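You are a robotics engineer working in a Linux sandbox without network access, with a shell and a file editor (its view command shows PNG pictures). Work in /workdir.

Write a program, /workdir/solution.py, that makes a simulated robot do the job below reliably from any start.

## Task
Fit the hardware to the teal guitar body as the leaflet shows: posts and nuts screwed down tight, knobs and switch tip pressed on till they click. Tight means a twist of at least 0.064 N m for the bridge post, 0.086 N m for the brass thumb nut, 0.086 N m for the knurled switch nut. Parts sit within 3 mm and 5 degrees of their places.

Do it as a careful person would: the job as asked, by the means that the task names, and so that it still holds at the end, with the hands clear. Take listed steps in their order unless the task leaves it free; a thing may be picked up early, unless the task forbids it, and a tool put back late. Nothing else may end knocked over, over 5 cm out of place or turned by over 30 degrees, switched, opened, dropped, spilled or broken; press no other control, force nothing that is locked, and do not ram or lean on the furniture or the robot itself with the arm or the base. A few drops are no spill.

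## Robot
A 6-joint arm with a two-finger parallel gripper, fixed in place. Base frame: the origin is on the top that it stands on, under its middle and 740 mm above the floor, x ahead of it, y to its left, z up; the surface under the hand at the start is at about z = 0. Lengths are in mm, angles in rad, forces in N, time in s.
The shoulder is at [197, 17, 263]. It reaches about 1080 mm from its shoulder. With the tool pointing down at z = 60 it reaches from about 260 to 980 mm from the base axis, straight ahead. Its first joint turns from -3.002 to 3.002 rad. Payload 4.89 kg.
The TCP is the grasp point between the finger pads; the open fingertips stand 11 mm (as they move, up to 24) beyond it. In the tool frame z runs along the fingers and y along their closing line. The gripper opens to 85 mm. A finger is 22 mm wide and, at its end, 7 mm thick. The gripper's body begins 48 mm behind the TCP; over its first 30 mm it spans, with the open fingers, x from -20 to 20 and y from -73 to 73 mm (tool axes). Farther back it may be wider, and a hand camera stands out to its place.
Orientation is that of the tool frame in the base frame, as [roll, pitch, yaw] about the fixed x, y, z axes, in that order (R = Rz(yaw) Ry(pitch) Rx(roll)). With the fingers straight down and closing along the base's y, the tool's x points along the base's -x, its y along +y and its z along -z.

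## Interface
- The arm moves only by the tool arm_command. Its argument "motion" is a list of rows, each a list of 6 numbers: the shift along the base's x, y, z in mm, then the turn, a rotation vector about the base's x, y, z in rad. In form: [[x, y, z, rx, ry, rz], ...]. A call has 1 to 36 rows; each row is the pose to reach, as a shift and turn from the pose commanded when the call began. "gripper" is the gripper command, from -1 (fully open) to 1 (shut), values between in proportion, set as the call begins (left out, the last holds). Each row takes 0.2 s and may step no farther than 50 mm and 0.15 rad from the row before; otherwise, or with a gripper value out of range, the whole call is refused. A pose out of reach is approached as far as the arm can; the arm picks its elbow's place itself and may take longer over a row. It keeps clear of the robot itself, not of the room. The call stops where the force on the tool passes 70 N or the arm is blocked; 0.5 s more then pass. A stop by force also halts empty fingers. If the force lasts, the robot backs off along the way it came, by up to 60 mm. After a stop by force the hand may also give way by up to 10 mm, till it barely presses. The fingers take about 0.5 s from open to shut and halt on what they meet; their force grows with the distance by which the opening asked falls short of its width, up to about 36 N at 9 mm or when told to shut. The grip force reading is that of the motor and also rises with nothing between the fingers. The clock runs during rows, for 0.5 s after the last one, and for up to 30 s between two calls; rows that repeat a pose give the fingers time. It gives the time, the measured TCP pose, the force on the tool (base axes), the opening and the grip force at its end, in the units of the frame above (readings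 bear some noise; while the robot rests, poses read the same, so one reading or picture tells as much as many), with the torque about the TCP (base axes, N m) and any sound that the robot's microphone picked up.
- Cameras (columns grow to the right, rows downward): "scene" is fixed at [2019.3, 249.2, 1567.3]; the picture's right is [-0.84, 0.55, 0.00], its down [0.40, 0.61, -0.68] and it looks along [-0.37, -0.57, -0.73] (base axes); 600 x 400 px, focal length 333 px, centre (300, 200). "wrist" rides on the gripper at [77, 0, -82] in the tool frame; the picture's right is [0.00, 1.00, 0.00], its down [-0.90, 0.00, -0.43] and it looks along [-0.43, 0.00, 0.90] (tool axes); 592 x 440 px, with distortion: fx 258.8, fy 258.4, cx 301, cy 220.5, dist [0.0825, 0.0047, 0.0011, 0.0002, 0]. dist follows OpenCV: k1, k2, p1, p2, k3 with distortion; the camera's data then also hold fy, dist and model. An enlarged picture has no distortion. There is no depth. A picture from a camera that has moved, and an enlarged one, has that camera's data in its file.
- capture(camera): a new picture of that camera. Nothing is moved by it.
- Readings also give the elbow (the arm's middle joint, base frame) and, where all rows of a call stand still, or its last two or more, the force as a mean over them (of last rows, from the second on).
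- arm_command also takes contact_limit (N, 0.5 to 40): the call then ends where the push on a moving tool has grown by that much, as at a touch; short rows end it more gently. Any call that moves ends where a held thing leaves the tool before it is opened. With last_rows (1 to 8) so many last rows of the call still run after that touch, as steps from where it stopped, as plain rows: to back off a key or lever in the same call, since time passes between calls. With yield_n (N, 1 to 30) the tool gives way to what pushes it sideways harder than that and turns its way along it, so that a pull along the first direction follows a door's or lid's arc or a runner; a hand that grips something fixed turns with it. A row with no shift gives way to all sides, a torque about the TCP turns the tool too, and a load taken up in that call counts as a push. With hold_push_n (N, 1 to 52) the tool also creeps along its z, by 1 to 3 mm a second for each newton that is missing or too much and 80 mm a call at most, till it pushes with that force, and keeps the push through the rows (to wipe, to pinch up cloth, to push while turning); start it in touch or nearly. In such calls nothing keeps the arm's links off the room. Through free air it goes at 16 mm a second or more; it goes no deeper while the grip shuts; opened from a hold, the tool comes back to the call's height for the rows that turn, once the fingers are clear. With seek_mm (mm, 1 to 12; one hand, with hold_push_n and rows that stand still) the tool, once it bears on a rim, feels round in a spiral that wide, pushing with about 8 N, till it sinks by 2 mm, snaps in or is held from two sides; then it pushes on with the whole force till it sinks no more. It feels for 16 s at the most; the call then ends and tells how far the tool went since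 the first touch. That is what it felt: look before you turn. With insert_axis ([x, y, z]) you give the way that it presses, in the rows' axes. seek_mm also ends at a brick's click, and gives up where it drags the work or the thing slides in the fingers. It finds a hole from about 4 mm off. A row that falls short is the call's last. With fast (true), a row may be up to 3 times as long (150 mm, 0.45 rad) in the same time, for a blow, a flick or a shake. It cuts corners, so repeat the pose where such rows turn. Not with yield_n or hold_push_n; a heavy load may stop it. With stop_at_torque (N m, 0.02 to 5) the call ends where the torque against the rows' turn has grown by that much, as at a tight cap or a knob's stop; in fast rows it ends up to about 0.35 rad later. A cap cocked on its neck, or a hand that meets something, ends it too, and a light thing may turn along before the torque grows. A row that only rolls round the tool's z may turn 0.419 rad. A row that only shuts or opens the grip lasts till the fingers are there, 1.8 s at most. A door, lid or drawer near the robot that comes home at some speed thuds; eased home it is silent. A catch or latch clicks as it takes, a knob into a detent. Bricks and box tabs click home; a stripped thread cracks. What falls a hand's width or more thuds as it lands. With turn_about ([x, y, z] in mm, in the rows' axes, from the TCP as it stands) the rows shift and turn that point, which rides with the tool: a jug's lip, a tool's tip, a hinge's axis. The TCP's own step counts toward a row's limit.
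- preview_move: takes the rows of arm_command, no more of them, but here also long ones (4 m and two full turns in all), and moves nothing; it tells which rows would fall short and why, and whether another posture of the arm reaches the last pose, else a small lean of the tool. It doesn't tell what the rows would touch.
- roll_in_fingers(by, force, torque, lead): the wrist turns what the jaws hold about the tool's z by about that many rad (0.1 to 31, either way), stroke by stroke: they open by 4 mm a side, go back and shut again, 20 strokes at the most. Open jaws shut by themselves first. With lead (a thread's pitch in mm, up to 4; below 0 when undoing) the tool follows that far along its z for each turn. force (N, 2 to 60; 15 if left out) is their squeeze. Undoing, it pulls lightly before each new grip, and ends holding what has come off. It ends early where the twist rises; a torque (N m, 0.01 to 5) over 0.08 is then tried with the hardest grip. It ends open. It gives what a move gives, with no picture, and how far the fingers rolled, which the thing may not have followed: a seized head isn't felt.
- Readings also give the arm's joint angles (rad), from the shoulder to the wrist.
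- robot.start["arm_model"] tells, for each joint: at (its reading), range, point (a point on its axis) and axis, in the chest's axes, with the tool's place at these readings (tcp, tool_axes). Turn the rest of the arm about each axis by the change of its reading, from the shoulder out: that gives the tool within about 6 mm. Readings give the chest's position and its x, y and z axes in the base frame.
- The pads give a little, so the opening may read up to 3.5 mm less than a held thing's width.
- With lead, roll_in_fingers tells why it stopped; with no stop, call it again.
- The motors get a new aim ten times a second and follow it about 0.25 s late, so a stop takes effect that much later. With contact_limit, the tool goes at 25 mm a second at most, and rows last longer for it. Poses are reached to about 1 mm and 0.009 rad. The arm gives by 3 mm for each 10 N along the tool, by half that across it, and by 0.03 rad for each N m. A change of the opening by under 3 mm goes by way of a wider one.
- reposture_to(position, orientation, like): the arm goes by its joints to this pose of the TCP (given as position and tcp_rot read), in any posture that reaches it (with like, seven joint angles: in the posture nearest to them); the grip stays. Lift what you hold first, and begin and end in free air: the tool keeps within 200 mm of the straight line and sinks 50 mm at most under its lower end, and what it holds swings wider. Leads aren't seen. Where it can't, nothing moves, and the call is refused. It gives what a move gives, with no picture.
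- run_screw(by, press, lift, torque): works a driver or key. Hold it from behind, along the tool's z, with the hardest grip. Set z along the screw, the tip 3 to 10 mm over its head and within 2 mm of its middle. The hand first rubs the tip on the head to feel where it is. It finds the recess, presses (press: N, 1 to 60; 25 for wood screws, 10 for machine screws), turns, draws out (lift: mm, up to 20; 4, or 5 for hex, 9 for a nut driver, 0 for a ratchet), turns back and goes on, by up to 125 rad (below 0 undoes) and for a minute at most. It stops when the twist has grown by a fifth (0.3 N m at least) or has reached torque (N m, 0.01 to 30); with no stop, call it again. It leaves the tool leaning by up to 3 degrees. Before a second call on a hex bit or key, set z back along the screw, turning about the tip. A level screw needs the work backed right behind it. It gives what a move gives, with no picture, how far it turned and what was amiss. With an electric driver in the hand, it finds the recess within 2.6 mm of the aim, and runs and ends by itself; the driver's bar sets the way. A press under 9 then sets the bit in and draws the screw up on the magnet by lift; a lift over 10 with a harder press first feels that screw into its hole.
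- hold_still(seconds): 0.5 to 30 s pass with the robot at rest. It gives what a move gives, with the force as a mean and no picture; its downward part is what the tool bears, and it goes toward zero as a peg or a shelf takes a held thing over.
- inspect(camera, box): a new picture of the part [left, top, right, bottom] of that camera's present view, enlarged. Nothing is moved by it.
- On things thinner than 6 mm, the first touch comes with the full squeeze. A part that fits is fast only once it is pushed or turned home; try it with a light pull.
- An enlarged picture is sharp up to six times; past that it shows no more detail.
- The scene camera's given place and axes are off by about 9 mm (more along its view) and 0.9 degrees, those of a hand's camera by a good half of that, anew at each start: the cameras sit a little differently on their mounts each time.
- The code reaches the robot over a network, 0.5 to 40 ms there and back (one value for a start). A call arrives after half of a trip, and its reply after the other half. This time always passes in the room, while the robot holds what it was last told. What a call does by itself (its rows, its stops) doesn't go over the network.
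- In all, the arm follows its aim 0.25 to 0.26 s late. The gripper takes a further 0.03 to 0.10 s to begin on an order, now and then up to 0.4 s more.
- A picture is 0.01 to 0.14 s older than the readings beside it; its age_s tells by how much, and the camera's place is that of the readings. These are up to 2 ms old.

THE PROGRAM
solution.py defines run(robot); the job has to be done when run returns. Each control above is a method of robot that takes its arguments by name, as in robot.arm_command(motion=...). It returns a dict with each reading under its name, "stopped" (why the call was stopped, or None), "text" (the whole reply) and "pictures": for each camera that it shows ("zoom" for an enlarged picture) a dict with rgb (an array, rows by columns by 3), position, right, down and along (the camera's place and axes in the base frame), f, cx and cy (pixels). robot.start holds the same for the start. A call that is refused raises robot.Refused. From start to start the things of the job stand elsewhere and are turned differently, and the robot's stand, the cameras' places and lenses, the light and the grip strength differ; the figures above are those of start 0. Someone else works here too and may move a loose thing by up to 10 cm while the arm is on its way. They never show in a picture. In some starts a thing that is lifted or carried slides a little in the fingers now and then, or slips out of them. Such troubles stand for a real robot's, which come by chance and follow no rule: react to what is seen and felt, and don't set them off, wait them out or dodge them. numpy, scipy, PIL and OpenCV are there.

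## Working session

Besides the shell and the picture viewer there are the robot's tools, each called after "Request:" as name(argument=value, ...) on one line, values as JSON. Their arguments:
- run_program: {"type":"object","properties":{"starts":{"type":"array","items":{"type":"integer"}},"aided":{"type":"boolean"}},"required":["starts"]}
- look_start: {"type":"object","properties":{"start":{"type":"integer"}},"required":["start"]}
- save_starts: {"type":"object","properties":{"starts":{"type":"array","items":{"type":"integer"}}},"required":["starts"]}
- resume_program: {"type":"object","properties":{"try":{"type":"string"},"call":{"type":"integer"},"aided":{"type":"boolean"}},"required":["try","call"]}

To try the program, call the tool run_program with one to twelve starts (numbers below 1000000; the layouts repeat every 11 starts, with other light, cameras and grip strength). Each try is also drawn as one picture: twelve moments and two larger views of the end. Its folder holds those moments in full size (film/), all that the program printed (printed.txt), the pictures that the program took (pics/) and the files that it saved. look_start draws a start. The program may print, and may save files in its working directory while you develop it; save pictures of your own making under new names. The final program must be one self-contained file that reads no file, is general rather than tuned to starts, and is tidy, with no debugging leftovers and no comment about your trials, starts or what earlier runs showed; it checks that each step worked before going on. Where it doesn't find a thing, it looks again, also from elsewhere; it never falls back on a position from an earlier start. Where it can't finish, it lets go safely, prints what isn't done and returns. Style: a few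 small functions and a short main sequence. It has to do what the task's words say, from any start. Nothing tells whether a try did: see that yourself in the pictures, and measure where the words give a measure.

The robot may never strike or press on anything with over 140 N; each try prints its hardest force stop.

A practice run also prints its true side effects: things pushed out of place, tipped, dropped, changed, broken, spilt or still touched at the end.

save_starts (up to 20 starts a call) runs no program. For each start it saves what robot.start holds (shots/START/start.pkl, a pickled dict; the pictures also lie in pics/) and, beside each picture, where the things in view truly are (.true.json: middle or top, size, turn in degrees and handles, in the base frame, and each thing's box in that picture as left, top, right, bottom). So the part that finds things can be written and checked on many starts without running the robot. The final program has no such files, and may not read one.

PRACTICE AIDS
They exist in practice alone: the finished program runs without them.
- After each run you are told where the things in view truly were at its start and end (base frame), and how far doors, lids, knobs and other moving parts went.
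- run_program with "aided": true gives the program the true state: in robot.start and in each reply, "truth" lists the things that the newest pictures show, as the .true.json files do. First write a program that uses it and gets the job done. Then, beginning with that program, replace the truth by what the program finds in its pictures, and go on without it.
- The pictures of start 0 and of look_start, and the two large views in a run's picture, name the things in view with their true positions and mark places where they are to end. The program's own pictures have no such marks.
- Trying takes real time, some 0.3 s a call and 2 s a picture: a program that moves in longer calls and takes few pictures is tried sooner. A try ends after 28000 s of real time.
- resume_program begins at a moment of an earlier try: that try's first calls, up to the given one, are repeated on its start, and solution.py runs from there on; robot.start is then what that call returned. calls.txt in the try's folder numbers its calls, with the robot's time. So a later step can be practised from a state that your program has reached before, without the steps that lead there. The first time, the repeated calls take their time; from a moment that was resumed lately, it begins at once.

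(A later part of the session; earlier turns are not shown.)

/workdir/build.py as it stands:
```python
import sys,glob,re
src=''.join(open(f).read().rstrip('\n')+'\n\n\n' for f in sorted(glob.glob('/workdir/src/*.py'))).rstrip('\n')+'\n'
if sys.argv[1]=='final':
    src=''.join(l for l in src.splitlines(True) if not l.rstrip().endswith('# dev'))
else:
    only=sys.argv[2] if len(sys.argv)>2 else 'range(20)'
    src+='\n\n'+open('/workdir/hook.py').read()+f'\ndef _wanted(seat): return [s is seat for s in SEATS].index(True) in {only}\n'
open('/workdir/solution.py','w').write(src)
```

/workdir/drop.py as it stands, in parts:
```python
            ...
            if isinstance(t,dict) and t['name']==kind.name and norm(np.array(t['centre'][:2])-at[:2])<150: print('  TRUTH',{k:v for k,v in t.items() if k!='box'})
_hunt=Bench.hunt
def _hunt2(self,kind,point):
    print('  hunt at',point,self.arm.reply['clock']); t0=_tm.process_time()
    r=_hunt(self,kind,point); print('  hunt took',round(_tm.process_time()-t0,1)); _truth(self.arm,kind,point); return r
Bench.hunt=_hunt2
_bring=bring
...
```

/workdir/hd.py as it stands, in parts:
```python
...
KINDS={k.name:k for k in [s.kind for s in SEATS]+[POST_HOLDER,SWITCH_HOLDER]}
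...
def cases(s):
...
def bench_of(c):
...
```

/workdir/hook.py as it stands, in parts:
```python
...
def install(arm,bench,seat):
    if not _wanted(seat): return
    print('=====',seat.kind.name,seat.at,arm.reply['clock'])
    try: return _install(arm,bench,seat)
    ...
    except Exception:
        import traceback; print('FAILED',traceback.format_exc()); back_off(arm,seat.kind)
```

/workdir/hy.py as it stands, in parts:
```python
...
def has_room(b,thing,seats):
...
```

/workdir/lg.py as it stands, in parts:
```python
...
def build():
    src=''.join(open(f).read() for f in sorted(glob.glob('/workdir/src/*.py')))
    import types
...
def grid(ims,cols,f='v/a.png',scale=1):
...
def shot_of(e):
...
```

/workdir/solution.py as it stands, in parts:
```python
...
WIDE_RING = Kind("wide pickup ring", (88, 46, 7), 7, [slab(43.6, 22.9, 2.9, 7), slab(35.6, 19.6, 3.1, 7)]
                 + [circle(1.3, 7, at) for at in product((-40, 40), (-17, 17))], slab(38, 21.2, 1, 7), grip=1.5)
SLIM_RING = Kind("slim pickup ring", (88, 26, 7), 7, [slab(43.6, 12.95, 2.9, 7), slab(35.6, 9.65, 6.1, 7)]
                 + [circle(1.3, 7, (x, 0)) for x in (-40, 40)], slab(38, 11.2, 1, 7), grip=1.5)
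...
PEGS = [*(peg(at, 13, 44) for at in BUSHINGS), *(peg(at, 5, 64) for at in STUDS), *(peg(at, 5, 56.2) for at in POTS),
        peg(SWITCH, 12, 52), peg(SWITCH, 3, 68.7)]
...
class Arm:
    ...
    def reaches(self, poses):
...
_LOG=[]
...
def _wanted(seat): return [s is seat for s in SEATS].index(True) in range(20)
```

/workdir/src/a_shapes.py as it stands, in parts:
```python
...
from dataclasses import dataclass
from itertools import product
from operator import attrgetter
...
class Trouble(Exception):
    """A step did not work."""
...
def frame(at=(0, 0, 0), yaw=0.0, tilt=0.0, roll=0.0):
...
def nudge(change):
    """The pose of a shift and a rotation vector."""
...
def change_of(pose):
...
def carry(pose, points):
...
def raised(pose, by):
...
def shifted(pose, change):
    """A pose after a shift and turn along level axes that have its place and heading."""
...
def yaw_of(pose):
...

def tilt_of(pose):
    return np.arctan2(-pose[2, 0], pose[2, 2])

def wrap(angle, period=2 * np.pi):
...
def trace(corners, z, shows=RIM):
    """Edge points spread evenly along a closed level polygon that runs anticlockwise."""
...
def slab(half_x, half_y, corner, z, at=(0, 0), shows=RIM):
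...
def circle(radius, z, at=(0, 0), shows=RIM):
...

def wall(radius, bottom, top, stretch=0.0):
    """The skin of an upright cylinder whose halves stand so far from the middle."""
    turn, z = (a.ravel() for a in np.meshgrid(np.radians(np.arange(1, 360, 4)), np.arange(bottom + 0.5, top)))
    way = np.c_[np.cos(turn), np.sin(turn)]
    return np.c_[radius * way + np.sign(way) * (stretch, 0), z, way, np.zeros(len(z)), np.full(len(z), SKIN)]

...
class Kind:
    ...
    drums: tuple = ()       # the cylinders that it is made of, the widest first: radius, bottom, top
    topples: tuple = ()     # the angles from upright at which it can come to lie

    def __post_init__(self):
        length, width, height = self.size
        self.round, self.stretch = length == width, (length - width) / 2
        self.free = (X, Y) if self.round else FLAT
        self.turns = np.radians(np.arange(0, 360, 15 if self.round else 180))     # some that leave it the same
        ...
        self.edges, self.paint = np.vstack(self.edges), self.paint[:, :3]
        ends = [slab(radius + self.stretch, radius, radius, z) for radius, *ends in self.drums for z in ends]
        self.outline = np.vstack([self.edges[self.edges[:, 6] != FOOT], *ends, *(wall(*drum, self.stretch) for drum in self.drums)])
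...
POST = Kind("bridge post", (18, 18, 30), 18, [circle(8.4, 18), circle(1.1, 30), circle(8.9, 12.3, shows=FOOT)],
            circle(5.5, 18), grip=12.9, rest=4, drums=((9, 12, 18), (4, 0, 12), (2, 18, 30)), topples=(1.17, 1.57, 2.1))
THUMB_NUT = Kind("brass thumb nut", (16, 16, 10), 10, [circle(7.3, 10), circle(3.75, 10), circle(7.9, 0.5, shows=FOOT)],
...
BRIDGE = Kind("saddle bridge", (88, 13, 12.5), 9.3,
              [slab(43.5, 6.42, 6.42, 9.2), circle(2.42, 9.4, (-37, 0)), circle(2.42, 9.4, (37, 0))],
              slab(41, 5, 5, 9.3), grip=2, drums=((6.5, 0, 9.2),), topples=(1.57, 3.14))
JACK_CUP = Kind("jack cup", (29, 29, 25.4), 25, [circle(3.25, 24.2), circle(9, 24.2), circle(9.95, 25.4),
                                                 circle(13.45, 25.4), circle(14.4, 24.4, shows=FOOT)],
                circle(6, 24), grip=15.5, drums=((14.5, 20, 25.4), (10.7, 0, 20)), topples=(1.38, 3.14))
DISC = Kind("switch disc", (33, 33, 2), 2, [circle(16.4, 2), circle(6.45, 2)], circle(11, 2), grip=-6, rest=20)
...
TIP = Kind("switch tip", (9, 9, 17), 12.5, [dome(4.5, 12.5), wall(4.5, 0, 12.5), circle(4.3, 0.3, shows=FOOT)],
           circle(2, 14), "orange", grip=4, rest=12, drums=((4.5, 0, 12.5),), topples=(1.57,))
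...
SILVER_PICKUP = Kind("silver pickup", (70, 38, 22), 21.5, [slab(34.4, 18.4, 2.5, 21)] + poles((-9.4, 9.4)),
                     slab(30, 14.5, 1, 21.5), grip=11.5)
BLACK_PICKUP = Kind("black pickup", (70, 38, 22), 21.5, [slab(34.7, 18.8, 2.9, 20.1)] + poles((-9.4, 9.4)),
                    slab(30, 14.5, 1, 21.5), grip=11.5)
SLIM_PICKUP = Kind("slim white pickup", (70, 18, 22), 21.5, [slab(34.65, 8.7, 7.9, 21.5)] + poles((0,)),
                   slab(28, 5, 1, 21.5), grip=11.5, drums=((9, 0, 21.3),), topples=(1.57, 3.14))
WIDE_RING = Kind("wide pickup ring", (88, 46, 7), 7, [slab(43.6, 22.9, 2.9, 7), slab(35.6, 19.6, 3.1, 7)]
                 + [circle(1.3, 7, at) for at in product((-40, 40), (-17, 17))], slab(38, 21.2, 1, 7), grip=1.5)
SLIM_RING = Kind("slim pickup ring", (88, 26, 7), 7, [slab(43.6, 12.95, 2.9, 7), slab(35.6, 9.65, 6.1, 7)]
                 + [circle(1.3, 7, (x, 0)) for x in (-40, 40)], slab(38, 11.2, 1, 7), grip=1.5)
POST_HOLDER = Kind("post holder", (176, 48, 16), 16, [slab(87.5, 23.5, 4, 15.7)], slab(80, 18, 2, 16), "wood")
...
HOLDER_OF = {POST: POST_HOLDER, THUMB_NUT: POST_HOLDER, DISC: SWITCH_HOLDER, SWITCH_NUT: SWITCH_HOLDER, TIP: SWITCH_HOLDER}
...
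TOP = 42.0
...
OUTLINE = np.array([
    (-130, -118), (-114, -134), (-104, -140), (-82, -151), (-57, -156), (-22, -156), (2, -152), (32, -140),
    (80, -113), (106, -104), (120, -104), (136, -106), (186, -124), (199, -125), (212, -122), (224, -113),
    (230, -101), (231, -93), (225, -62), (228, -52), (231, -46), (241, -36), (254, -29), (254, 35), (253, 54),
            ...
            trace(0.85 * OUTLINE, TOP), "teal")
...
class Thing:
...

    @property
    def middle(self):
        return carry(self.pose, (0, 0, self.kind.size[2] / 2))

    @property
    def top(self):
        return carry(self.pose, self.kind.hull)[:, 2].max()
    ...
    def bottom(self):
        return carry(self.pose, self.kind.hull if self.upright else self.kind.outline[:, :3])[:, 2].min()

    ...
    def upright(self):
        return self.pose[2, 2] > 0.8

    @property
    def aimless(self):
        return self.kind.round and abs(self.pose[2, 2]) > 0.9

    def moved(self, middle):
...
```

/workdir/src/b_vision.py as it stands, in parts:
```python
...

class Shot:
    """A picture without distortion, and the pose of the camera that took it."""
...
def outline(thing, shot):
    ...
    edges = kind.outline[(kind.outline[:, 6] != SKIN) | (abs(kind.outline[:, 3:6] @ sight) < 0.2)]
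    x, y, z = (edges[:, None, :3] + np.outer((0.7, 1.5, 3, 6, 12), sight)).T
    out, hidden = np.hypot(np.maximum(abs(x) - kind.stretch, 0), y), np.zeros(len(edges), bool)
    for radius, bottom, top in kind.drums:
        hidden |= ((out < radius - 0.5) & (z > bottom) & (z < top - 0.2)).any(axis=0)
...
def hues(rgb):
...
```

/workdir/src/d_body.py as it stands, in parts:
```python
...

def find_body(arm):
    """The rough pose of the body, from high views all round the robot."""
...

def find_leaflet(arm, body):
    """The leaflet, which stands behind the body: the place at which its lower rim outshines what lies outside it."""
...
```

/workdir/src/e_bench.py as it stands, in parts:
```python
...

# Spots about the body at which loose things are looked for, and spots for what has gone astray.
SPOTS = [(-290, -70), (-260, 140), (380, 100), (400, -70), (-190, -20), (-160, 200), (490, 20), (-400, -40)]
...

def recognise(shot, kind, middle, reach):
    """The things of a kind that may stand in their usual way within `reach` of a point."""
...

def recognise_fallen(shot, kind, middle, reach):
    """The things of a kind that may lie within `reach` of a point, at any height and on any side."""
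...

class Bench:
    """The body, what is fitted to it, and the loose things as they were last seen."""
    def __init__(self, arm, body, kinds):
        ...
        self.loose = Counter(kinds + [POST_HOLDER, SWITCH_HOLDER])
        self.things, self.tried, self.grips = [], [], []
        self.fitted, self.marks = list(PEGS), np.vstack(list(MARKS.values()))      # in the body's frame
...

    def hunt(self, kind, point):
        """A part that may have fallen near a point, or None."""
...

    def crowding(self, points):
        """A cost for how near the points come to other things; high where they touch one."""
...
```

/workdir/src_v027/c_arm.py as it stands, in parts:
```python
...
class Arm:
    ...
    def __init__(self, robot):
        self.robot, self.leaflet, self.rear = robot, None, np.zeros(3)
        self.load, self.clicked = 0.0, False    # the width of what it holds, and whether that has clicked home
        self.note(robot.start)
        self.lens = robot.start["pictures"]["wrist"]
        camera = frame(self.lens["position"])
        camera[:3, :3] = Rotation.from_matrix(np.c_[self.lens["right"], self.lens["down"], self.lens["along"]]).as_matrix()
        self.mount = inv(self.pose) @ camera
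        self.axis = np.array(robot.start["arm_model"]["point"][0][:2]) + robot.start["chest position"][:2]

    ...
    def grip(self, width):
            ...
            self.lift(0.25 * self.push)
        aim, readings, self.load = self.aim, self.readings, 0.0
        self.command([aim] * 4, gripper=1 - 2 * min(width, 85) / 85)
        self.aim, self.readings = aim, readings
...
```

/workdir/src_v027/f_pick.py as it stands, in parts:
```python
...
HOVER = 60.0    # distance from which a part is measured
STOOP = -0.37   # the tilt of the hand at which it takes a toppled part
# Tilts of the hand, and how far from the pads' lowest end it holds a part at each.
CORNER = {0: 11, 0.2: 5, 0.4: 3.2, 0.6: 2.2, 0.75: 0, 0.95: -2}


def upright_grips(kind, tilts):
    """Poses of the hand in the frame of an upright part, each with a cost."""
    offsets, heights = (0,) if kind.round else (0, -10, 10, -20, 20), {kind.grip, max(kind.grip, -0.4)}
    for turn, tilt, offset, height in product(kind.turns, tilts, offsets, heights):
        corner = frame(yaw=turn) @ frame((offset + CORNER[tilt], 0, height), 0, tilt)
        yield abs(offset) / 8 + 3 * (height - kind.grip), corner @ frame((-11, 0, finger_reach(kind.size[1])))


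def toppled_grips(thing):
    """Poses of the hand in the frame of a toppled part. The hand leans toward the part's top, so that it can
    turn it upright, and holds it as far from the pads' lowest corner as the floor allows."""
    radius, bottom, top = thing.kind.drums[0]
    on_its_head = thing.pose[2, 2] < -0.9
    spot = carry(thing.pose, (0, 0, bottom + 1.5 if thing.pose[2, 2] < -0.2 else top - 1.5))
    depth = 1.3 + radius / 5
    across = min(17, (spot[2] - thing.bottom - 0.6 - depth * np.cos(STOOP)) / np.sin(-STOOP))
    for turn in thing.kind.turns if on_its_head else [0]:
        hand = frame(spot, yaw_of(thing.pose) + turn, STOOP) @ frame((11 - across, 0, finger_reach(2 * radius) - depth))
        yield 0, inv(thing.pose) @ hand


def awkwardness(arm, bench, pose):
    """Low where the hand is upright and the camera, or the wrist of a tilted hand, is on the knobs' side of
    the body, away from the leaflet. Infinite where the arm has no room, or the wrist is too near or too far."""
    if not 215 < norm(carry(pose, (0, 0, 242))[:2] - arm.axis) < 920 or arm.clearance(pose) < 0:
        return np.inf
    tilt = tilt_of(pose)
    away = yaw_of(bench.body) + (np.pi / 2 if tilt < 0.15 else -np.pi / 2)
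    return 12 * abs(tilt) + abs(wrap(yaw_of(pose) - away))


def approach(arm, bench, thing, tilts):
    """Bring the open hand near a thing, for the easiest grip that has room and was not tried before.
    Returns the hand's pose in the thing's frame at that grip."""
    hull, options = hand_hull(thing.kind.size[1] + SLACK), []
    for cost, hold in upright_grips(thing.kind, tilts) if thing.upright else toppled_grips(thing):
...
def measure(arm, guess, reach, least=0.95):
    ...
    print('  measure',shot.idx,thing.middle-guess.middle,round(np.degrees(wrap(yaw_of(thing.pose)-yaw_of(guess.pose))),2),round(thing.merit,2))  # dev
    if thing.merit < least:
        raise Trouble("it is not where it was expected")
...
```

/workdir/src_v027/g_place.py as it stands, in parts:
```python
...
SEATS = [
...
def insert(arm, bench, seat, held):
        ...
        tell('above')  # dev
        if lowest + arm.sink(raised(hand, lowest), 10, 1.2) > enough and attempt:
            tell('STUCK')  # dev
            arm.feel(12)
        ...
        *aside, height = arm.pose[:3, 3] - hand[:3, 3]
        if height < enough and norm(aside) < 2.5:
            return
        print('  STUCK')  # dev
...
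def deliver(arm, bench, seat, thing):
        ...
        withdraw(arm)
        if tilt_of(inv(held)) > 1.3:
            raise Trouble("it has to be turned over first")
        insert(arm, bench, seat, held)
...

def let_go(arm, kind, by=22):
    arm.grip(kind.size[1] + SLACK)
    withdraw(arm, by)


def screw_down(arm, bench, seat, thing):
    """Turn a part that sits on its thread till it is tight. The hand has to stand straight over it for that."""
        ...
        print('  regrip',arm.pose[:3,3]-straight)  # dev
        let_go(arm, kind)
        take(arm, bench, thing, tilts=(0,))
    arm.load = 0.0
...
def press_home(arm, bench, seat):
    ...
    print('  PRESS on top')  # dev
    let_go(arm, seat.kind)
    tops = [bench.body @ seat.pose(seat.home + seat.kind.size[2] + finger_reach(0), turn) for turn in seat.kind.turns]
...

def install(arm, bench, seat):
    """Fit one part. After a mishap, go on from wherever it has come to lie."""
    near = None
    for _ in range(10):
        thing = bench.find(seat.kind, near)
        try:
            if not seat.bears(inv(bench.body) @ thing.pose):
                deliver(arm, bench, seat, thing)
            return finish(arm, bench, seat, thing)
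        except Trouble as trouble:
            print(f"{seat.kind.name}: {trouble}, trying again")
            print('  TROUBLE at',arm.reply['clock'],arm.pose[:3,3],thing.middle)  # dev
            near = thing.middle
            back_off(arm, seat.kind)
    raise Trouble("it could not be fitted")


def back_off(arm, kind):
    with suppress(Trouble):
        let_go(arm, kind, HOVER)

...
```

```bash
cd /workdir && python - <<'E'
def sub(f,*pairs):
    s=open(f).read()
    for a,b in pairs:
        assert s.count(a)==1,(f,a,s.count(a))
        s=s.replace(a,b)
    open(f,'w').write(s)
def between(f,a,b,new):
    s=open(f).read(); i=s.index(a); j=s.index(b,i) if b else len(s)
    open(f,'w').write(s[:i]+new+s[j:])

sub('src/a_shapes.py',
('''def wall(radius, bottom, top, stretch=0.0):
    """The skin of an upright cylinder whose halves stand so far from the middle."""''','''def wall(radius, bottom, top, stretch=(0, 0)):
    """The skin of an upright cylinder whose quarters stand so far from the middle."""'''),
("np.sign(way) * (stretch, 0)","np.sign(way) * stretch"),
("""    topples: tuple = ()     # the angles from upright at which it can come to lie
""","""    topples: tuple = ()     # the angles from upright at which it can come to lie
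    sure: float = 0.95      # the merit at which it is taken as found after a fall
"""),
("""        self.round, self.stretch = length == width, (length - width) / 2
""","""        self.round, self.stretch = length == width, np.array([length, width]) / 2 - (self.drums[0][0] if self.drums else 0)
"""),
("slab(radius + self.stretch, radius, radius, z)","slab(*(self.stretch + radius), radius, z)"),
("topples=(1.17, 1.57, 2.1))","topples=(0.6, 1.14, 1.57, 2.1), sure=0.72)"),
("((6.5, 0, 9.2),), topples=(1.57, 3.14))","((6.5, 0, 9.2),), topples=(-1.57, 1.57, 3.14))"),
("topples=(1.38, 3.14))","topples=(1.38, 3.14), sure=0.75)"),
("((9, 0, 21.3),), topples=(1.57, 3.14))","((9, 0, 21.3),), topples=(-1.57, 1.57, 3.14))"),
("""slab(30, 14.5, 1, 21.5), grip=11.5)
BLACK""","""slab(30, 14.5, 1, 21.5), grip=11.5, drums=((3, 0, 20.5),), topples=(-1.57, 1.57, 3.14))
BLACK"""),
("""slab(30, 14.5, 1, 21.5), grip=11.5)
SLIM""","""slab(30, 14.5, 1, 21.5), grip=11.5, drums=((3, 0, 20.1),), topples=(-1.57, 1.57, 3.14))
SLIM"""),
("slab(38, 21.2, 1, 7), grip=1.5)","slab(38, 21.2, 1, 7), grip=1.5,\n                 topples=(-0.5, 0.5))"),
("slab(38, 11.2, 1, 7), grip=1.5)","slab(38, 11.2, 1, 7), grip=1.5, topples=(-0.7, 0.7))"),
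("self.kind.hull if self.upright else self.kind.outline[:, :3])","self.kind.outline[:, :3] if self.kind.round and self.kind.drums else self.kind.hull)"),
("""        return self.pose[2, 2] > 0.8
""","""        return self.pose[2, 2] > (0.8 if self.kind.round else 0.7)
"""),
("""        return self.kind.round and abs(self.pose[2, 2]) > 0.9
""","""        return self.kind.round and abs(self.pose[2, 2]) > 0.97
"""),
)
sub('src/b_vision.py',
("""    x, y, z = (edges[:, None, :3] + np.outer((0.7, 1.5, 3, 6, 12), sight)).T
    out, hidden = np.hypot(np.maximum(abs(x) - kind.stretch, 0), y), np.zeros(len(edges), bool)
""","""    probes = edges[:, :3] + np.outer((0.7, 1.5, 3, 6, 12), sight)[:, None]
    out, z = norm(np.maximum(abs(probes[..., :2]) - kind.stretch, 0), axis=2), probes[..., 2]
    hidden = np.zeros(len(edges), bool)
"""))

between('src/e_bench.py','# Spots about','def recognise(','''# Spots about the body at which loose things are looked for.
SPOTS = [(-290, -70), (-260, 140), (380, 100), (400, -70), (-190, -20), (-160, 200), (490, 20), (-400, -40)]
# Turns and tilts of the hand from which a part that has gone astray is looked for.
SIDES = [(0, 0.2), (1.2, 0.7), (-1.2, 0.7), (0, -0.3), (0, 0.7), (1.2, -0.3), (-1.2, -0.3), (2.4, 0.7), (-2.4, 0.7)]


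def headings(thing):
    """A thing turned in all ways that look different."""
    degrees = [0] if thing.aimless else np.arange(0, 360, 20) if thing.kind.round else np.arange(0, 180, 4)
    return [thing.turned(yaw) for yaw in np.radians(degrees)]


def stances(kind, middle):
    return [lying(kind, (0, 0, 0), pitch).moved(middle) for pitch in (0, *kind.topples)]


def wobbles(thing, by):
    """A thing as it is, and turned each way so that its ends move by so many mm."""
    length, width, height = thing.kind.size
    about, angles = frame((0, 0, height / 2)), 2 * by / np.array([np.hypot(width, height), np.hypot(length, height), length])
    turns = product((0, -1, 1), (0, -1, 1), (0,) if thing.kind.round else (0, -1, 1))
    return [Thing(thing.kind, thing.pose @ about @ nudge(np.r_[0, 0, 0, angles * turn]) @ inv(about)) for turn in turns]


def trued(thing):
    """A thing without a lean too slight to be true. A round one gets its y axis level."""
    yaw, tilt, roll = Rotation.from_matrix(thing.pose[:3, :3]).as_euler("ZYX")
    if thing.kind.round:
        x, y, z = thing.pose[:3, 2]
        yaw, tilt, roll = np.arctan2(-y, -x), -np.arctan2(np.hypot(x, y), z), 0
    angles, slight = np.array([tilt, roll]), 3.3 / np.minimum(thing.kind.size[:2], (100, 25))
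    off = wrap(angles, np.pi / 2)
    return Thing(thing.kind, frame((0, 0, 0), yaw, *(angles - off * (abs(off) < slight)))).moved(thing.middle)


''')
between('src/e_bench.py','def recognise_fallen','class Bench','''def judge(shots, thing):
    """How well a thing's pose agrees with the pictures. Only its saddles tell the bridge's top from its underside."""
    share, overturned = np.mean([support(shot, outline(thing, shot), thing.pose) for shot in shots]), thing.pose[2, 2] < -0.7
    if thing.kind is BRIDGE and not overturned:
        saddles = list(product(range(-28, 29, 2), (-2, 2), [11.5]))
        share += np.mean([hues(colours(shot, thing.pose, saddles)) == "brass" for shot in shots]) - 0.35
    return share - 0.1 * overturned


def study(shots, lead):
    """The ways in which a part may lie at a rough place, from pictures of several sides."""
    kind, step = lead.kind, 0.5 if lead.kind.round else 0.9
    for stance in stances(kind, lead.middle):
        guesses = headings(stance) if kind.round else [stance.turned(np.arctan2(*lead.pose[1::-1, 0]))]
        rough = search(shots, guesses, 10, step, rise=10)[0]
        for by in (6, 4, 2.5, 1.2):
            rough = search(shots, wobbles(rough, by), by + 1, step, rise=2 * step * np.ceil(by / 2 / step))[0]
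        thing = trued(Thing(kind, fit_views([(shot, outline(rough, shot)) for shot in shots], rough.pose, range(6), 1.0, 5.0)[0]))
        yield Thing(kind, thing.pose, rough.merit + judge(shots, thing))


''')
between('src/e_bench.py','    def hunt','    def crowding','''    def has_room(self, thing, seat):
        """Whether a part can lie there: on its seat, or else outside of everything known."""
        body, *others = self.fixtures() + self.things
        if norm(carry(inv(self.body), thing.middle)[:2] - seat.at) < 8:
            return thing.bottom > seat.home - 4
        floor = 0 if body.beside([thing.middle])[0] else TOP - 10
        return thing.bottom > floor - 4 and all(other.gaps([thing.middle + (0, 0, 2)])[0] for other in others)

    def views(self, point):
        """Pictures of a point from up to four sides, without the body's rim and the known loose things."""
        self.arm.grip(85)
        shots = list(islice(filter(None, (self.arm.look(point, 300, 300, [turn], [tilt]) for turn, tilt in SIDES)), 4))
        for shot in shots:
            shot.strike(carry(self.body, trace(OUTLINE, TOP)[:, :3]), 12)
            for thing in self.things + [self.arm.leaflet]:
                if thing.kind not in HOLDER_OF.values():
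                    shot.hide(carry(thing.pose, thing.kind.hull))
        return shots

    def hunt(self, seat, point):
        """The part for a seat, if it lies near a point in whatever way, or None."""
        kind, shots, rough, leads = seat.kind, self.views(np.r_[point[:2], 20]), [], []
        for x, y, z in product((-64, 0, 64), (-64, 0, 64), (14, 54)) if len(shots) > 1 else ():
            guesses = [guess for stance in stances(kind, np.r_[point[:2] + (x, y), z]) for guess in headings(stance)]
            rough += search(shots, guesses, 33, 1.0 if kind.round else 1.6, 4, rise=20)
        for lead in sorted(rough, key=merit, reverse=True):
            if self.has_room(lead, seat) and all(norm(lead.middle - other.middle) > 12 for other in leads):
                leads.append(lead)
        found = [thing for lead in leads[:5] for thing in study(shots, lead)
                 if self.has_room(thing, seat) and self.worth_trying(thing)]
        for t in sorted(found,key=merit)[::-1][:3]: print('  hunt',[s.idx for s in shots],t.middle,'body',carry(inv(self.body),t.middle)[:2].round(),'lean',round(np.degrees(np.arccos(np.clip(t.pose[2,2],-1,1)))),'bottom',round(t.bottom,1),round(t.merit,2))  # dev
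        return max((thing for thing in found if thing.merit > kind.sure), key=merit, default=None)

    def find(self, seat, lost=None):
        """Take a loose part for a seat off the list: the one that was lost, if it is still near, else any.
        Returns None where there is none to be found."""
        kind, thing = seat.kind, lost and self.hunt(seat, lost.middle)
        if lost:
            self.astray[kind] = lost.middle + [(0, 0, 0), *circle(140, 0)[::50, :3]]
        if not thing and (lost or not self.all(kind)):
            self.survey()
        thing = thing or max(self.all(kind), key=merit, default=None)
        usual = [holder.middle for holder in self.all(HOLDER_OF.get(kind))] + [carry(self.body, (*spot, 0)) for spot in SPOTS]
        for point in self.astray.get(kind, usual):
            thing = thing or self.hunt(seat, point)
        self.things = [other for other in self.things if other is not thing]
        self.tried += [thing] if thing else []
        return thing

''')
sub('src/e_bench.py',("self.things, self.tried, self.grips = [], [], []","self.things, self.tried, self.grips, self.astray = [], [], [], {}"))
sub('src/a_shapes.py',("from itertools import product","from itertools import islice, product"))
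E
cat > hq.py <<'E'
# the real hunt on logged pictures
import sys,time,io,contextlib
from hd import *
for s in eval(sys.argv[1]):
    L,C=cases(s)
    for n,c in enumerate(C):
        t=c['truth']; kind=KINDS[c['kind']]
        if len(sys.argv)>2 and not eval(sys.argv[2]): continue
        b=bench_of(c); t0=time.time(); it=iter(c['views'])
        def look(*a,**k):
            v=next(it,None)
            if v: sh=lg.shot_of(L[v['wide']]); sh.idx=v['wide']; return sh
        b.arm.look=look; b.arm.grip=lambda w:None
        seat=min([x for x in SEATS if x.kind is kind],key=lambda x:norm(carry(inv(b.body),np.array(t['centre'] if t else c['at'],float))[:2]-x.at))
        f=io.StringIO()
        with contextlib.redirect_stdout(f): r=b.hunt(seat,c['point'])
        tail=[' '.join(l.split()[-5:][::4]) for l in f.getvalue().splitlines()]
        print(s,f'{n:2d} {kind.name:18s}',t and f"{t['tilt']:3d}",r and f"d{norm(r.middle-t['centre']) if t else -1:.1f} z{r.bottom:.1f}",tail,round(time.time()-t0),'s',flush=True)
E
export OMP_NUM_THREADS=1 OPENBLAS_NUM_THREADS=1
(timeout 3000 python hq.py "(154,155,156)" "not t or t['tilt'] or n%3==0"> o1.txt 2>&1 &) ; time timeout 3000 python hq.py "(157,159,160,162)" "t and (t['tilt'] or n%3==0)" > o2.txt 2>&1; cat o1.txt o2.txt
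```

```text
Still running in the background as job /tmp/bash_jobs.1000/45167a760c6a (pid 7913).
```

```bash
cd /workdir && cat > ed.py <<'E'
def sub(f,*pairs):
    f='/workdir/src/'+f+'.py'; s=open(f).read()
    for a,b in pairs:
        assert s.count(a)==1,(f,a,s.count(a))
        s=s.replace(a,b)
    open(f,'w').write(s)
def between(f,a,b,new):
    f='/workdir/src/'+f+'.py'; s=open(f).read(); i=s.index(a); j=s.index(b,i) if b else len(s)
    open(f,'w').write(s[:i]+new+s[j:])
E
python - <<'E'
from ed import *
sub('a_shapes',("""def tilt_of(pose):""","""def heading_of(pose):
    return np.arctan2(pose[1, 0], pose[0, 0])


def tilt_of(pose):"""),
("""    @property
    def aimless(self):""","""    @property
    def level(self):
        return self.pose[2, 2] > 0.996

    @property
    def aimless(self):"""))
sub('e_bench',("np.arctan2(*lead.pose[1::-1, 0])","heading_of(lead.pose)"),("3.3 / np.minimum(thing.kind.size[:2], (100, 25))","3.3 / np.clip(thing.kind.size[:2], 22, (100, 25))"))
sub('b_vision',("class Shot:",'''def camera_of(picture):
    pose = frame(picture["position"])
    pose[:3, :3] = Rotation.from_matrix(np.c_[picture["right"], picture["down"], picture["along"]]).as_matrix()
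    return pose


class Shot:'''))
sub('c_arm',("""        camera = frame(self.lens["position"])
        camera[:3, :3] = Rotation.from_matrix(np.c_[self.lens["right"], self.lens["down"], self.lens["along"]]).as_matrix()
        self.mount = inv(self.pose) @ camera
""","""        self.mount = inv(self.pose) @ camera_of(self.lens)
"""),
("""        self.load, self.clicked = 0.0, False    # the width of what it holds, and whether that has clicked home
""","""        self.load, self.clicked = 0.0, False    # the width of what it holds, and whether that has clicked home
        self.opening = 85.0                     # how far the fingers were last opened
"""),
("""        aim, readings, self.load = self.aim, self.readings, 0.0
""","""        aim, readings, self.load, self.opening = self.aim, self.readings, 0.0, width or self.opening
"""))
between('d_body','def find_body','def find_leaflet','''def teal_spots(arm):
    """Spots round the robot, those first at which the scene camera sees most teal."""
    picture = arm.robot.start["pictures"]["scene"]
    shot, patch = Shot(picture, camera_of(picture)), np.array(list(product(range(-120, 121, 12), range(-120, 121, 12), [0])))

    def teal(spot):
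        red, green, blue = colours(shot, frame(spot), patch).T
        tint = np.clip((np.minimum(green, blue) - red) / np.maximum(green, blue), 0, 1)
        return np.mean(tint * shot.covers(shot.pixels(spot + patch)))

    bearings = np.radians(np.arange(-120, 121, 10))
    return sorted(np.c_[arm.axis + 515 * np.c_[np.cos(bearings), np.sin(bearings)], np.full(len(bearings), TOP)], key=teal)[::-1]


def find_body(arm):
    """The rough pose of the body, from high views of where it may lie."""
    arm.lift(420 - arm.pose[2, 3], 40)
    for spot in teal_spots(arm)[:10]:
        shot = arm.look(spot, 480, 2000)
        guesses = [Thing(BODY, frame((*spot[:2], 0), yaw)) for yaw in np.radians(np.arange(0, 360, 2))]
        for body in search([shot], guesses, 330, 4.0, 2) if shot else ():
            if body.merit > 0.42 and painted(shot, BODY, body.pose) > 0.7:
                return body.pose
    raise Trouble("the guitar body was not found")


''')
between('f_pick','STOOP =','def awkwardness','''STOOP = -0.37   # the tilt of the hand at which it takes a toppled part
# Tilts of the hand, and how far from the pads' lowest end it holds a part at each.
CORNER = {0: 11, 0.2: 5, 0.4: 3.2, 0.6: 2.2, 0.75: 0, 0.95: -2}
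OFFSETS = (0, -10, 10, -20, 20)     # where along a long part it may be held
CLEARING = (160, -80, TOP)          # a free place on the body, on which toppled parts are stood up


def spanned(kind):
    """Whether the fingers open wide enough to take a part by its ends."""
    return kind.size[0] + SLACK < 85


def breadth(kind, hold):
    return kind.size[np.argmax(abs(hold[:3, 1]))]


def upright_grips(thing, tilts):
    """Poses of the hand in the frame of a part at which it can be fitted, each with a cost."""
    kind = thing.kind
    heights = {kind.grip, max(kind.grip, -0.4), kind.grip + (0 if thing.level else 2.5)}
    for turn, tilt, offset, height in product(kind.turns, tilts, (0,) if kind.round else OFFSETS, heights):
        corner = frame(yaw=turn) @ frame((offset + CORNER[tilt], 0, height), 0, tilt)
        yield abs(offset) / 8 + 3 * (height - kind.grip), corner @ frame((-11, 0, finger_reach(kind.size[1])))


def toppled_grips(thing):
    """Poses of the hand at which it can tilt a toppled part upright. It leans toward the part's top, and holds it
    as far from the pads' lowest corner as the floor allows."""
    kind, (x, y, z) = thing.kind, thing.pose[:3, 2]
    _, bottom, top = kind.drums[0]
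    spot, depth = carry(thing.pose, (0, 0, bottom + 1.5 if z < -0.2 else top - 1.5)), 1.3 + kind.size[1] / 10
    across = min(17, (spot[2] - thing.bottom - 0.6 - depth * np.cos(STOOP)) / np.sin(-STOOP))
    for yaw in heading_of(thing.pose) + np.pi / 2 + kind.turns if z < -0.95 else [np.arctan2(-y, -x)]:
        yield 0, inv(thing.pose) @ frame(spot, yaw, STOOP) @ frame((11 - across, 0, finger_reach(kind.size[0]) - depth))


def rolled_grips(thing):
    """Poses of the hand at which it can roll a long part over: just under what is now its top."""
    kind, quarters = thing.kind, round(np.arctan2(*thing.pose[2, 1:3]) / (np.pi / 2))
    height, width = kind.size[1:] if quarters % 2 else kind.size[:0:-1]
    for turn, offset in product(kind.turns, OFFSETS):
        middle = frame((offset, 0, kind.size[2] / 2), roll=-quarters * np.pi / 2)
        yield abs(offset) / 8, middle @ frame((0, 0, height / 2 - 4.5 + finger_reach(width)), turn)


def grips(thing, tilts):
    if thing.pose[2, 2] > 0.55:
        yield from upright_grips(thing, tilts)
    if not thing.upright and thing.kind is not DISC:
        yield from toppled_grips(thing) if spanned(thing.kind) else rolled_grips(thing)


''')
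sub('f_pick',("return 12 * abs(tilt) + abs(","return 12 * abs(tilt) + 20 * abs(pose[2, 1]) + abs("))
between('f_pick','    hull, options = hand_hull','            print(','''    options = []
    for cost, hold in grips(thing, tilts):
        goal = thing.pose @ hold
        cost += awkwardness(arm, bench, goal)
        if np.isfinite(cost):
            tried = sum(norm(change_of(inv(old) @ goal) / (8, 8, 8, 0.4, 0.4, 0.4)) < 1 for old in bench.grips)
            options.append((cost + 4 * tried + bench.crowding(carry(goal, hand_hull(breadth(thing.kind, hold) + SLACK))), hold))
    for cost, hold in sorted(options, key=lambda option: option[0]):
        goal = thing.pose @ hold
        if arm.travel(goal @ frame((0, 0, HOVER)), goal):
            arm.grip(breadth(thing.kind, hold) + SLACK)
''')
between('f_pick','    if thing.merit < least:',None,'''    if thing.merit < least * (1 if guess.level else 0.58):
        raise Trouble("it is not where it was expected")
    return thing.pose


def take(arm, bench, thing, tilts=tuple(CORNER)):
    """Close the fingers on a thing. Returns its pose in the hand."""
    kind, hold = thing.kind, approach(arm, bench, thing, tilts)
    thing.pose = measure(arm, thing, 12)
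    goal = thing.pose @ hold
    arm.settle(goal @ frame((0, 0, 20)), 2)
    if all(arm.sink(goal, 8, step) > 2 for step in (4, 1)):
        raise Trouble("the fingers met something on their way down")
    arm.creep(goal, 0.9)
    measure(arm, thing, 2)
    arm.grip(0)
    print('  width',arm.width,arm.push,arm.pose[:3,3]-goal[:3,3])  # dev
    if not -4 < arm.width - breadth(kind, hold) < 1.5:
        raise Trouble("the fingers did not close on it")
    arm.load, arm.clicked = breadth(kind, hold), False
    if hold[2, 2] < 0.25 or arm.load != kind.size[1]:
        return inv(hold)
    squared = thing.pose @ frame(yaw=yaw_of(inv(thing.pose) @ arm.pose))
    return inv(arm.pose) @ measure(arm, Thing(kind, squared), 3, 0.6)


def withdraw(arm, by=36):
    """Go back along the fingers. What they hold is first raised off its peg or out of its hole."""
    if arm.pose[2, 3] < CRUISE:
        rise = 14 if arm.load else 0
        arm.move(raised(arm.aim, rise), raised(arm.aim, rise) @ frame((0, 0, by - rise)), step=10)


def let_go(arm, by=36):
    arm.grip(arm.opening)
    withdraw(arm, by)


def bring(arm, bench, kind, held, places, aside=0.0):
    """Carry a held part, low over everything, to above the easiest of the places, or so far beside that, away from
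    the camera. Returns that place."""
    open_hand = hand_hull(arm.opening)
    hull = np.vstack([open_hand, carry(held, kind.hull), carry(held, kind.paint)])
    hands = [place @ inv(held) for place in places]
    for hand in sorted(hands, key=lambda hand: awkwardness(arm, bench, hand) + bench.crowding(carry(hand, open_hand))):
        if arm.travel(shifted(hand, (aside, 0, 40, 0, 0, 0)), hand, lambda way: bench.lowered(way, hull)):
            return hand @ held
    raise Trouble("its place is out of reach")


def set_down(arm, bench, thing, held):
    """Put a held part down as nearly upright as the hand can lean: where it stood, or on the clearing if it had fallen over."""
    kind, (x, y, z) = thing.kind, held[:3, 2]
    tilted = spanned(kind) or z > 0.5
    part = Thing(kind, (frame(tilt=min(np.arctan2(-x, z), 1.2)) if tilted else frame(roll=np.sign(y or 1) * 0.95)) @ held)
    spot = frame((*thing.middle[:2], thing.bottom), heading_of(thing.pose)) if thing.level else bench.body @ frame(CLEARING)
    part = part.moved(carry(spot, (0, 0, part.middle[2] - part.bottom)))
    places = [part.turned(heading_of(spot) - heading_of(part.pose) + turn).pose for turn in kind.turns]
    hand = bring(arm, bench, kind, held, places) @ inv(held)
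    arm.settle(raised(hand, 14), 2)
    arm.sink(raised(hand, -1.5), 6, 1.2)
    print('  set down',arm.pose[:3,3]-hand[:3,3],arm.push,'hand',Rotation.from_matrix(hand[:3,:3]).as_euler('ZYX'))  # dev
''')
sub('g_place',
("""        if lowest + arm.sink(raised(hand, lowest), 10, 1.2) > enough and attempt:
""","""        touch = lowest + arm.sink(raised(hand, lowest), 10, 1.2)
        if touch > enough and attempt:
"""),
("""        if height < enough and norm(aside) < 2.5:
""","""        felt = seat.entry - seat.rests > 4 and abs(touch - height - seat.entry + seat.rests) < 1.2
        if height < enough and norm(aside) < 2.5 or felt:
"""),
("""        if tilt_of(inv(held)) > 1.3:
""","""        if arm.load != seat.kind.size[1] or held[2, 2] < (0.25 if seat.kind in (POST, TIP) else 0.56):
"""),
("it has to be turned over first","it had to be stood up first"),
("""def let_go(arm, kind, by=22):
    arm.grip(kind.size[1] + SLACK)
    withdraw(arm, by)


""",""),
("        let_go(arm, kind)\n","        let_go(arm)\n"))
s=open('src/g_place.py').read().replace("let_go(arm, seat.kind)","let_go(arm)"); open('src/g_place.py','w').write(s)
between('g_place','def install','def run','''def install(arm, bench, seat):
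    """Fit one part. After a mishap, go on from wherever it has come to lie."""
    thing = None
    for _ in range(12):
        try:
            thing = bench.find(seat, thing)
            if not thing:
                break
            if not seat.bears(inv(bench.body) @ thing.pose):
                deliver(arm, bench, seat, thing)
            return finish(arm, bench, seat, thing)
        except Trouble as trouble:
            print(f"{seat.kind.name}: {trouble}, trying again")
            print('  TROUBLE at',arm.reply['clock'],arm.pose[:3,3],thing and thing.middle)  # dev
            with suppress(Trouble):
                let_go(arm, HOVER)
    raise Trouble(f"the {seat.kind.name} {'could not be fitted' if thing else 'was not found'}")


''')
s=open('hook.py').read().replace("back_off(arm,seat.kind)","let_go(arm,HOVER)").replace("    if not _wanted(seat): return\n","    if not _wanted(seat) or arm.reply['clock']>_CAP: return\n").replace("_LOG=[]\n","_LOG=[]; _CAP=3600\n")
s+='''_hunt=Bench.hunt
def _hunt2(self,*a):
    return _hunt(self,*a) if self.arm.reply['clock']<_CAP else None
Bench.hunt=_hunt2
'''
open('hook.py','w').write(s)
E
cat o1.txt o2.txt; cat drop.py
```

```text
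154  0 bridge post          0 d0.4 z37.0 ['lean 1.24', 'lean 1.23', 'lean 0.87'] 76 s
154  1 bridge post         37 d0.7 z-0.3 ['lean 0.78', 'lean 0.77', 'lean 0.72'] 76 s
154  3 brass thumb nut      0 d0.6 z0.1 ['lean 1.47', 'lean 1.18', 'lean 0.85'] 19 s
154  4 jack cup            79 d1.3 z-1.0 ['lean 0.92', 'lean 0.59', 'lean 0.53'] 34 s
154  6 switch nut           0 d1.0 z-0.9 ['lean 1.42', 'lean 1.42', 'lean 1.17'] 20 s
154  7 slim white pickup  180 d0.7 z-0.5 ['lean 1.44', 'lean 1.19', 'lean 1.18'] 125 s
154  8 switch tip          90 d0.9 z42.3 ['lean 1.36', 'lean 1.36', 'lean 1.34'] 21 s
154  9 control knob        90 d0.4 z0.0 ['lean 1.26', 'lean 1.26', 'lean 1.25'] 28 s
154 10 wide pickup ring    18 d0.6 z39.0 ['lean 1.66', 'lean 1.66', 'lean 1.65'] 94 s
154 11 slim pickup ring   162 d0.6 z-0.2 ['lean 1.38', 'lean 1.38', 'lean 1.38'] 84 s
155  0 bridge post         65 d0.3 z41.1 ['lean 0.92', 'lean 0.92', 'lean 0.9'] 74 s
157  0 bridge post          0 d0.5 z41.7 ['lean 0.98', 'lean 0.98', 'lean 0.96'] 79 s
157  3 brass thumb nut      0 d0.4 z-0.2 ['lean 1.44', 'lean 1.25', 'lean 0.61'] 20 s
157  4 jack cup            79 d0.5 z0.2 ['lean 0.96', 'lean 0.96', 'lean 0.09'] 33 s
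157  5 saddle bridge      180 d1.6 z42.4 ['lean 0.96', 'lean 0.95', 'lean 0.94'] 124 s
157  6 switch nut           0 d0.6 z41.7 ['lean 1.39', 'lean 1.37', 'lean 1.01'] 20 s
157  8 switch tip          90 d1.2 z42.6 ['lean 1.26', 'lean 1.25', 'lean 0.87'] 20 s
157  9 control knob         0 d0.7 z42.3 ['lean 1.24', 'lean 1.24', 'lean 0.98'] 29 s
157 11 black pickup        15 d0.8 z42.3 ['lean 1.1', 'lean 0.81', 'lean 0.66'] 142 s
159  0 bridge post         65 d0.6 z40.7 ['lean 1.07', 'lean 1.07', 'lean 1.07'] 72 s
159  1 bridge post         90 d0.4 z0.3 ['lean 0.94', 'lean 0.85', 'lean 0.85'] 73 s
# development experiment: let each part fall once on purpose
_DROP=dict(armed=False,rng=None,bench=None)
_install3=install
def install(arm,bench,seat):
    if _DROP['rng'] is None: _DROP['rng']=np.random.default_rng(int(arm.lens['rgb'].sum()))
    _DROP['armed']=True; _DROP['bench']=bench
    _install3(arm,bench,seat)
def _truth(arm,kind,at):
    arm.shoot(np.r_[at[:2],10],2000)
    for t in _LOG[-1]['truth'] or []:
        for t in (t['things'] if isinstance(t,dict) and 'things' in t else [t]):
            if isinstance(t,dict) and t['name']==kind.name and norm(np.array(t['centre'][:2])-at[:2])<150: print('  TRUTH',{k:v for k,v in t.items() if k!='box'})
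_hunt=Bench.hunt
def _hunt2(self,kind,point):
    print('  hunt at',point,self.arm.reply['clock']); t0=_tm.process_time()
    r=_hunt(self,kind,point); print('  hunt took',round(_tm.process_time()-t0,1)); _truth(self.arm,kind,point); return r
Bench.hunt=_hunt2
_bring=bring
def bring(arm,bench,kind,held,places):
    rng=_DROP['rng']
    if not _DROP['armed']: return _bring(arm,bench,kind,held,places)
    _DROP['armed']=False
    if kind.drums and rng.random()<TOPPLE:
        for _ in range(300):
            spot=np.r_[arm.pose[:2,3]+rng.uniform(-170,170,2),0]
            if not 330<norm(spot[:2]-arm.axis)<800 or min(t.beside([spot])[0] for t in bench.things+bench.fixtures()[:1])<45: continue
            t0=tilt_of(inv(held)); hand=frame((*spot[:2],62),arm.bearing(spot)+rng.uniform(-1,1),t0+1.25 if t0<0.1 else t0-1.25)
            if arm.travel(hand): break
        print('  DROP toppled at',(arm.pose@held)[:3,3])
    else:
        move=arm.move
        def half(*poses,**k):
            move(*poses[:max(int(len(poses)*rng.uniform(0.15,1.1)),1)],**k)
        arm.move=half
        try: _bring(arm,bench,kind,held,places)
        finally: del arm.move
        print('  DROP at',(arm.pose@held)[:3,3],'body frame',carry(inv(bench.body),(arm.pose@held)[:3,3]))
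    arm.grip(kind.size[1]+12)
    raise Trouble('dropped on purpose')
```

```bash
cd /workdir && python - <<'E'
from ed import *
sub('f_pick',("""        goal = thing.pose @ hold
        if arm.travel(goal @ frame((0, 0, HOVER)), goal):
            arm.grip(breadth(thing.kind, hold) + SLACK)
""","""        goal, opening = thing.pose @ hold, breadth(thing.kind, hold) + SLACK
        if arm.opening != opening:
            arm.grip(opening)
        if arm.travel(goal @ frame((0, 0, HOVER)), goal):
"""))
E
export OMP_NUM_THREADS=1 OPENBLAS_NUM_THREADS=1; python -m cProfile -s tottime hq.py "(155,)" "n in (0,)" 2>&1 | head -30
```

```text
155  0 bridge post         65 d0.3 z41.1 ['lean 0.92', 'lean 0.92', 'lean 0.9'] 125 s
         4060226 function calls (4043138 primitive calls) in 128.151 seconds

   Ordered by: internal time

   ncalls  tottime  percall  cumtime  percall filename:lineno(function)
    10316   43.219    0.004   43.219    0.004 {matchTemplate}
      572   18.051    0.032   70.959    0.124 sol:450(likeness)
    10516   11.393    0.001   19.222    0.002 sol:339(outline)
   108164    7.685    0.000    7.685    0.000 {method 'reduce' of 'numpy.ufunc' objects}
    11316    5.279    0.000   14.483    0.001 sol:357(showing)
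    66382    2.489    0.000    2.489    0.000 {built-in method numpy.array}
    10888    2.388    0.000    2.388    0.000 sol:318(behind)
    10316    2.229    0.000   18.642    0.002 sol:442(shadow)
    47558    2.209    0.000    7.571    0.000 _linalg.py:2623(norm)
      143    2.205    0.015  112.926    0.790 sol:465(search)
    32562    1.839    0.000    3.456    0.000 _linalg.py:557(inv)
    44554    1.775    0.000    1.775    0.000 {built-in method builtins.abs}
    44943    1.723    0.000    1.785    0.000 sol:49(carry)
     3572    1.709    0.000    1.709    0.000 {remap}
    16677    1.636    0.000    2.336    0.000 sol:31(frame)
     8468    1.570    0.000    1.570    0.000 sol:314(pixels)
     1340    1.358    0.001    1.358    0.001 {method 'argmax' of 'numpy.ndarray' objects}
    11316    1.295    0.000    4.011    0.000 numeric.py:1556(cross)
    12039    1.223    0.000    1.611    0.000 _index_tricks_impl.py:344(__getitem__)
     1000    1.028    0.001    3.856    0.004 sol:368(edge_gaps)
    71832    0.903    0.000    1.286    0.000 numeric.py:1420(normalize_axis_tuple)
    73464    0.838    0.000    0.838    0.000 {method 'astype' of 'numpy.ndarray' objects}
    35720    0.697    0.000    2.322    0.000 numeric.py:1482(moveaxis)
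     1002    0.437    0.000    0.437    0.000 {method 'read' of '_io.BufferedReader' objects}
```

```bash
cd /workdir && cat > drop.py <<'E'
# development experiment: let each part fall once on purpose
_DROP=dict(armed=False,rng=None,set=None)
_install3=install
def install(arm,bench,seat):
    if _DROP['rng'] is None:
        _DROP['rng']=rng=np.random.default_rng(int(arm.lens['rgb'].sum())); _DROP['set']=SETS[rng.integers(len(SETS))]; print('SET',_DROP['set'])
    n=[s is seat for s in SEATS].index(True)
    if n not in [abs(k)-100*(k<0) for k in _DROP['set']]: return
    _DROP['armed']=n in _DROP['set']
    _install3(arm,bench,seat); print('  DONE',seat.kind.name,arm.reply['clock'])
_hunt3=Bench.hunt
def _hunt4(self,seat,point):
    t0=_tm.process_time(); r=_hunt3(self,seat,point)
    name={'switch nut':'knurled switch nut'}.get(seat.kind.name,seat.kind.name)
    T={(tuple(t['centre']),t['tilt'],t['yaw']) for e in _LOG[-4:] for t in e['truth'] or [] if t['name']==name and all(norm(np.array(t['centre'])-o.middle)>4 for o in self.things+self.fixtures()[len(PEGS):])}
    print('  TRUTH',T,'hunt at',point,self.arm.reply['clock'],'cpu',round(_tm.process_time()-t0)); return r
Bench.hunt=_hunt4
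_bring=bring
def bring(arm,bench,kind,held,places,aside=0.0):
    rng=_DROP['rng']
    if not _DROP['armed']: return _bring(arm,bench,kind,held,places,aside)
    _DROP['armed']=False
    move=arm.move
    def half(*poses,**k): move(*poses[:max(int(len(poses)*rng.uniform(0.1,1.05)),1)],**k)
    arm.move=half
    try: _bring(arm,bench,kind,held,places,aside)
    finally: del arm.move
    about=arm.pose@held
    if rng.random()<TOPPLE and kind not in (WIDE_RING,SLIM_RING,DISC):
        a=rng.uniform(0.6,0.95)
        turn=frame(tilt=a if tilt_of(inv(held))<0.1 else -a) if kind.round else frame(roll=rng.choice([-a,a]))
        goal=raised(frame(about[:3,3],yaw_of(arm.pose))@turn@inv(frame(about[:3,3],yaw_of(arm.pose)))@arm.pose,10)
        if arm.reaches([raised(arm.pose,14),goal]) and bench.crowding(carry(goal,hand_hull(50)))<5: arm.move(raised(arm.pose,14),goal)
    print('  DROP at',(arm.pose@held)[:3,3],'body frame',carry(inv(bench.body),(arm.pose@held)[:3,3]))
    arm.grip(kind.size[1]+14)
    raise Trouble('dropped on purpose')
E
cat > bd.sh <<'E'
# bd.sh "[[indices],...]" topple_probability   (-(100+i): fit without a drop)
cd /workdir && python build.py dev && echo "SETS=$1; TOPPLE=$2" >> solution.py && cat drop.py >> solution.py && python -c "import solution"
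E
bash bd.sh "[[0,2,3,16],[0,1,5,6],[9,10,12,13],[7,8,15,10],[-100,-101,6,2,15],[5,-110,13,16,15]]" 0.8; python -m pyflakes solution.py 2>&1 | head; cat o1.txt o2.txt | tail -n +12
```

```text
python3.13: No module named pyflakes
155  3 jack cup            46 d0.2 z30.7 ['lean 1.14', 'lean 1.05', 'lean 1.04'] 35 s
157  0 bridge post          0 d0.5 z41.7 ['lean 0.98', 'lean 0.98', 'lean 0.96'] 79 s
157  3 brass thumb nut      0 d0.4 z-0.2 ['lean 1.44', 'lean 1.25', 'lean 0.61'] 20 s
157  4 jack cup            79 d0.5 z0.2 ['lean 0.96', 'lean 0.96', 'lean 0.09'] 33 s
157  5 saddle bridge      180 d1.6 z42.4 ['lean 0.96', 'lean 0.95', 'lean 0.94'] 124 s
157  6 switch nut           0 d0.6 z41.7 ['lean 1.39', 'lean 1.37', 'lean 1.01'] 20 s
157  8 switch tip          90 d1.2 z42.6 ['lean 1.26', 'lean 1.25', 'lean 0.87'] 20 s
157  9 control knob         0 d0.7 z42.3 ['lean 1.24', 'lean 1.24', 'lean 0.98'] 29 s
157 11 black pickup        15 d0.8 z42.3 ['lean 1.1', 'lean 0.81', 'lean 0.66'] 142 s
159  0 bridge post         65 d0.6 z40.7 ['lean 1.07', 'lean 1.07', 'lean 1.07'] 72 s
159  1 bridge post         90 d0.4 z0.3 ['lean 0.94', 'lean 0.85', 'lean 0.85'] 73 s
159  2 tailpiece           90 None ['lean 0.92', 'lean 0.92', 'lean 0.91'] 69 s
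159  3 brass thumb nut      0 d0.4 z41.9 ['lean 1.33', 'lean 1.22', 'lean 1.1'] 29 s
159  4 jack cup            79 d0.9 z-0.4 ['lean 1.06', 'lean 0.61', 'lean 0.56'] 53 s
159  6 switch nut         180 d0.7 z-0.1 ['lean 1.25', 'lean 1.25', 'lean 1.18'] 34 s
```

```bash
cd /workdir && cat > ho.py <<'E'
import sys
from hd import *
ims=[]
for a in sys.argv[1:]:
    s,n=map(int,a.split('/')); L,C=cases(s); c=C[n]; t=c['truth']; kind=KINDS[c['kind']]
    shots=[lg.shot_of(L[v['close']]) for v in c['views']]
    lead=search(shots,[g for st in stances(kind,np.array(t['centre'],float)) for g in headings(st)],6,1.0,1,rise=4)[0]
    F=sorted(study(shots,lead),key=merit)[::-1]; print(a,t['tilt'],[(round(np.degrees(np.arccos(np.clip(f.pose[2,2],-1,1)))),round(f.merit,2),(f.middle-t['centre']).round(1).tolist()) for f in F])
    for sh in shots[:3]:
        im=cv2.resize(sh.raw,None,fx=2,fy=2,interpolation=cv2.INTER_CUBIC); pts,_=showing(outline(F[0],sh),F[0].pose,sh)
        px=sh.pixels(carry(F[0].pose,pts))*2+0.5
        for u in px.round().astype(int): cv2.circle(im,(int(u[0]),int(u[1])),1,(255,0,255),-1)
        e=px[np.argmin(px[:,1]+0.3*px[:,0])]; m=px.mean(axis=0); cc=(0.62*e+0.38*m).astype(int).clip((280,200),(1184-280,880-200))
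        ims.append(im[cc[1]-200:cc[1]+200,cc[0]-280:cc[0]+280])
lg.grid(ims,3)
E
python ho.py 159/2 156/2 157/5 155/4
```

```text
159/2 90 [(90, np.float64(0.99), [0.4, -1.0, -1.4]), (48, np.float64(0.82), [-2.6, 3.2, -3.1])]
156/2 180 [(0, np.float64(1.14), [0.6, -0.1, -1.6]), (110, np.float64(0.99), [0.8, -0.4, -2.0])]
157/5 180 [(170, np.float64(1.08), [0.6, -1.3, 0.6]), (170, np.float64(1.07), [0.5, -1.3, 0.6]), (174, np.float64(1.01), [0.5, -1.0, 2.2]), (0, np.float64(0.98), [0.4, -0.3, 2.6])]
155/4 90 [(90, np.float64(1.17), [-0.1, 0.8, -0.8]), (170, np.float64(0.79), [-0.6, 1.1, -2.1]), (90, np.float64(0.6), [-0.2, 3.5, -0.6]), (29, np.float64(0.6), [-0.2, 2.0, 0.2])]
```

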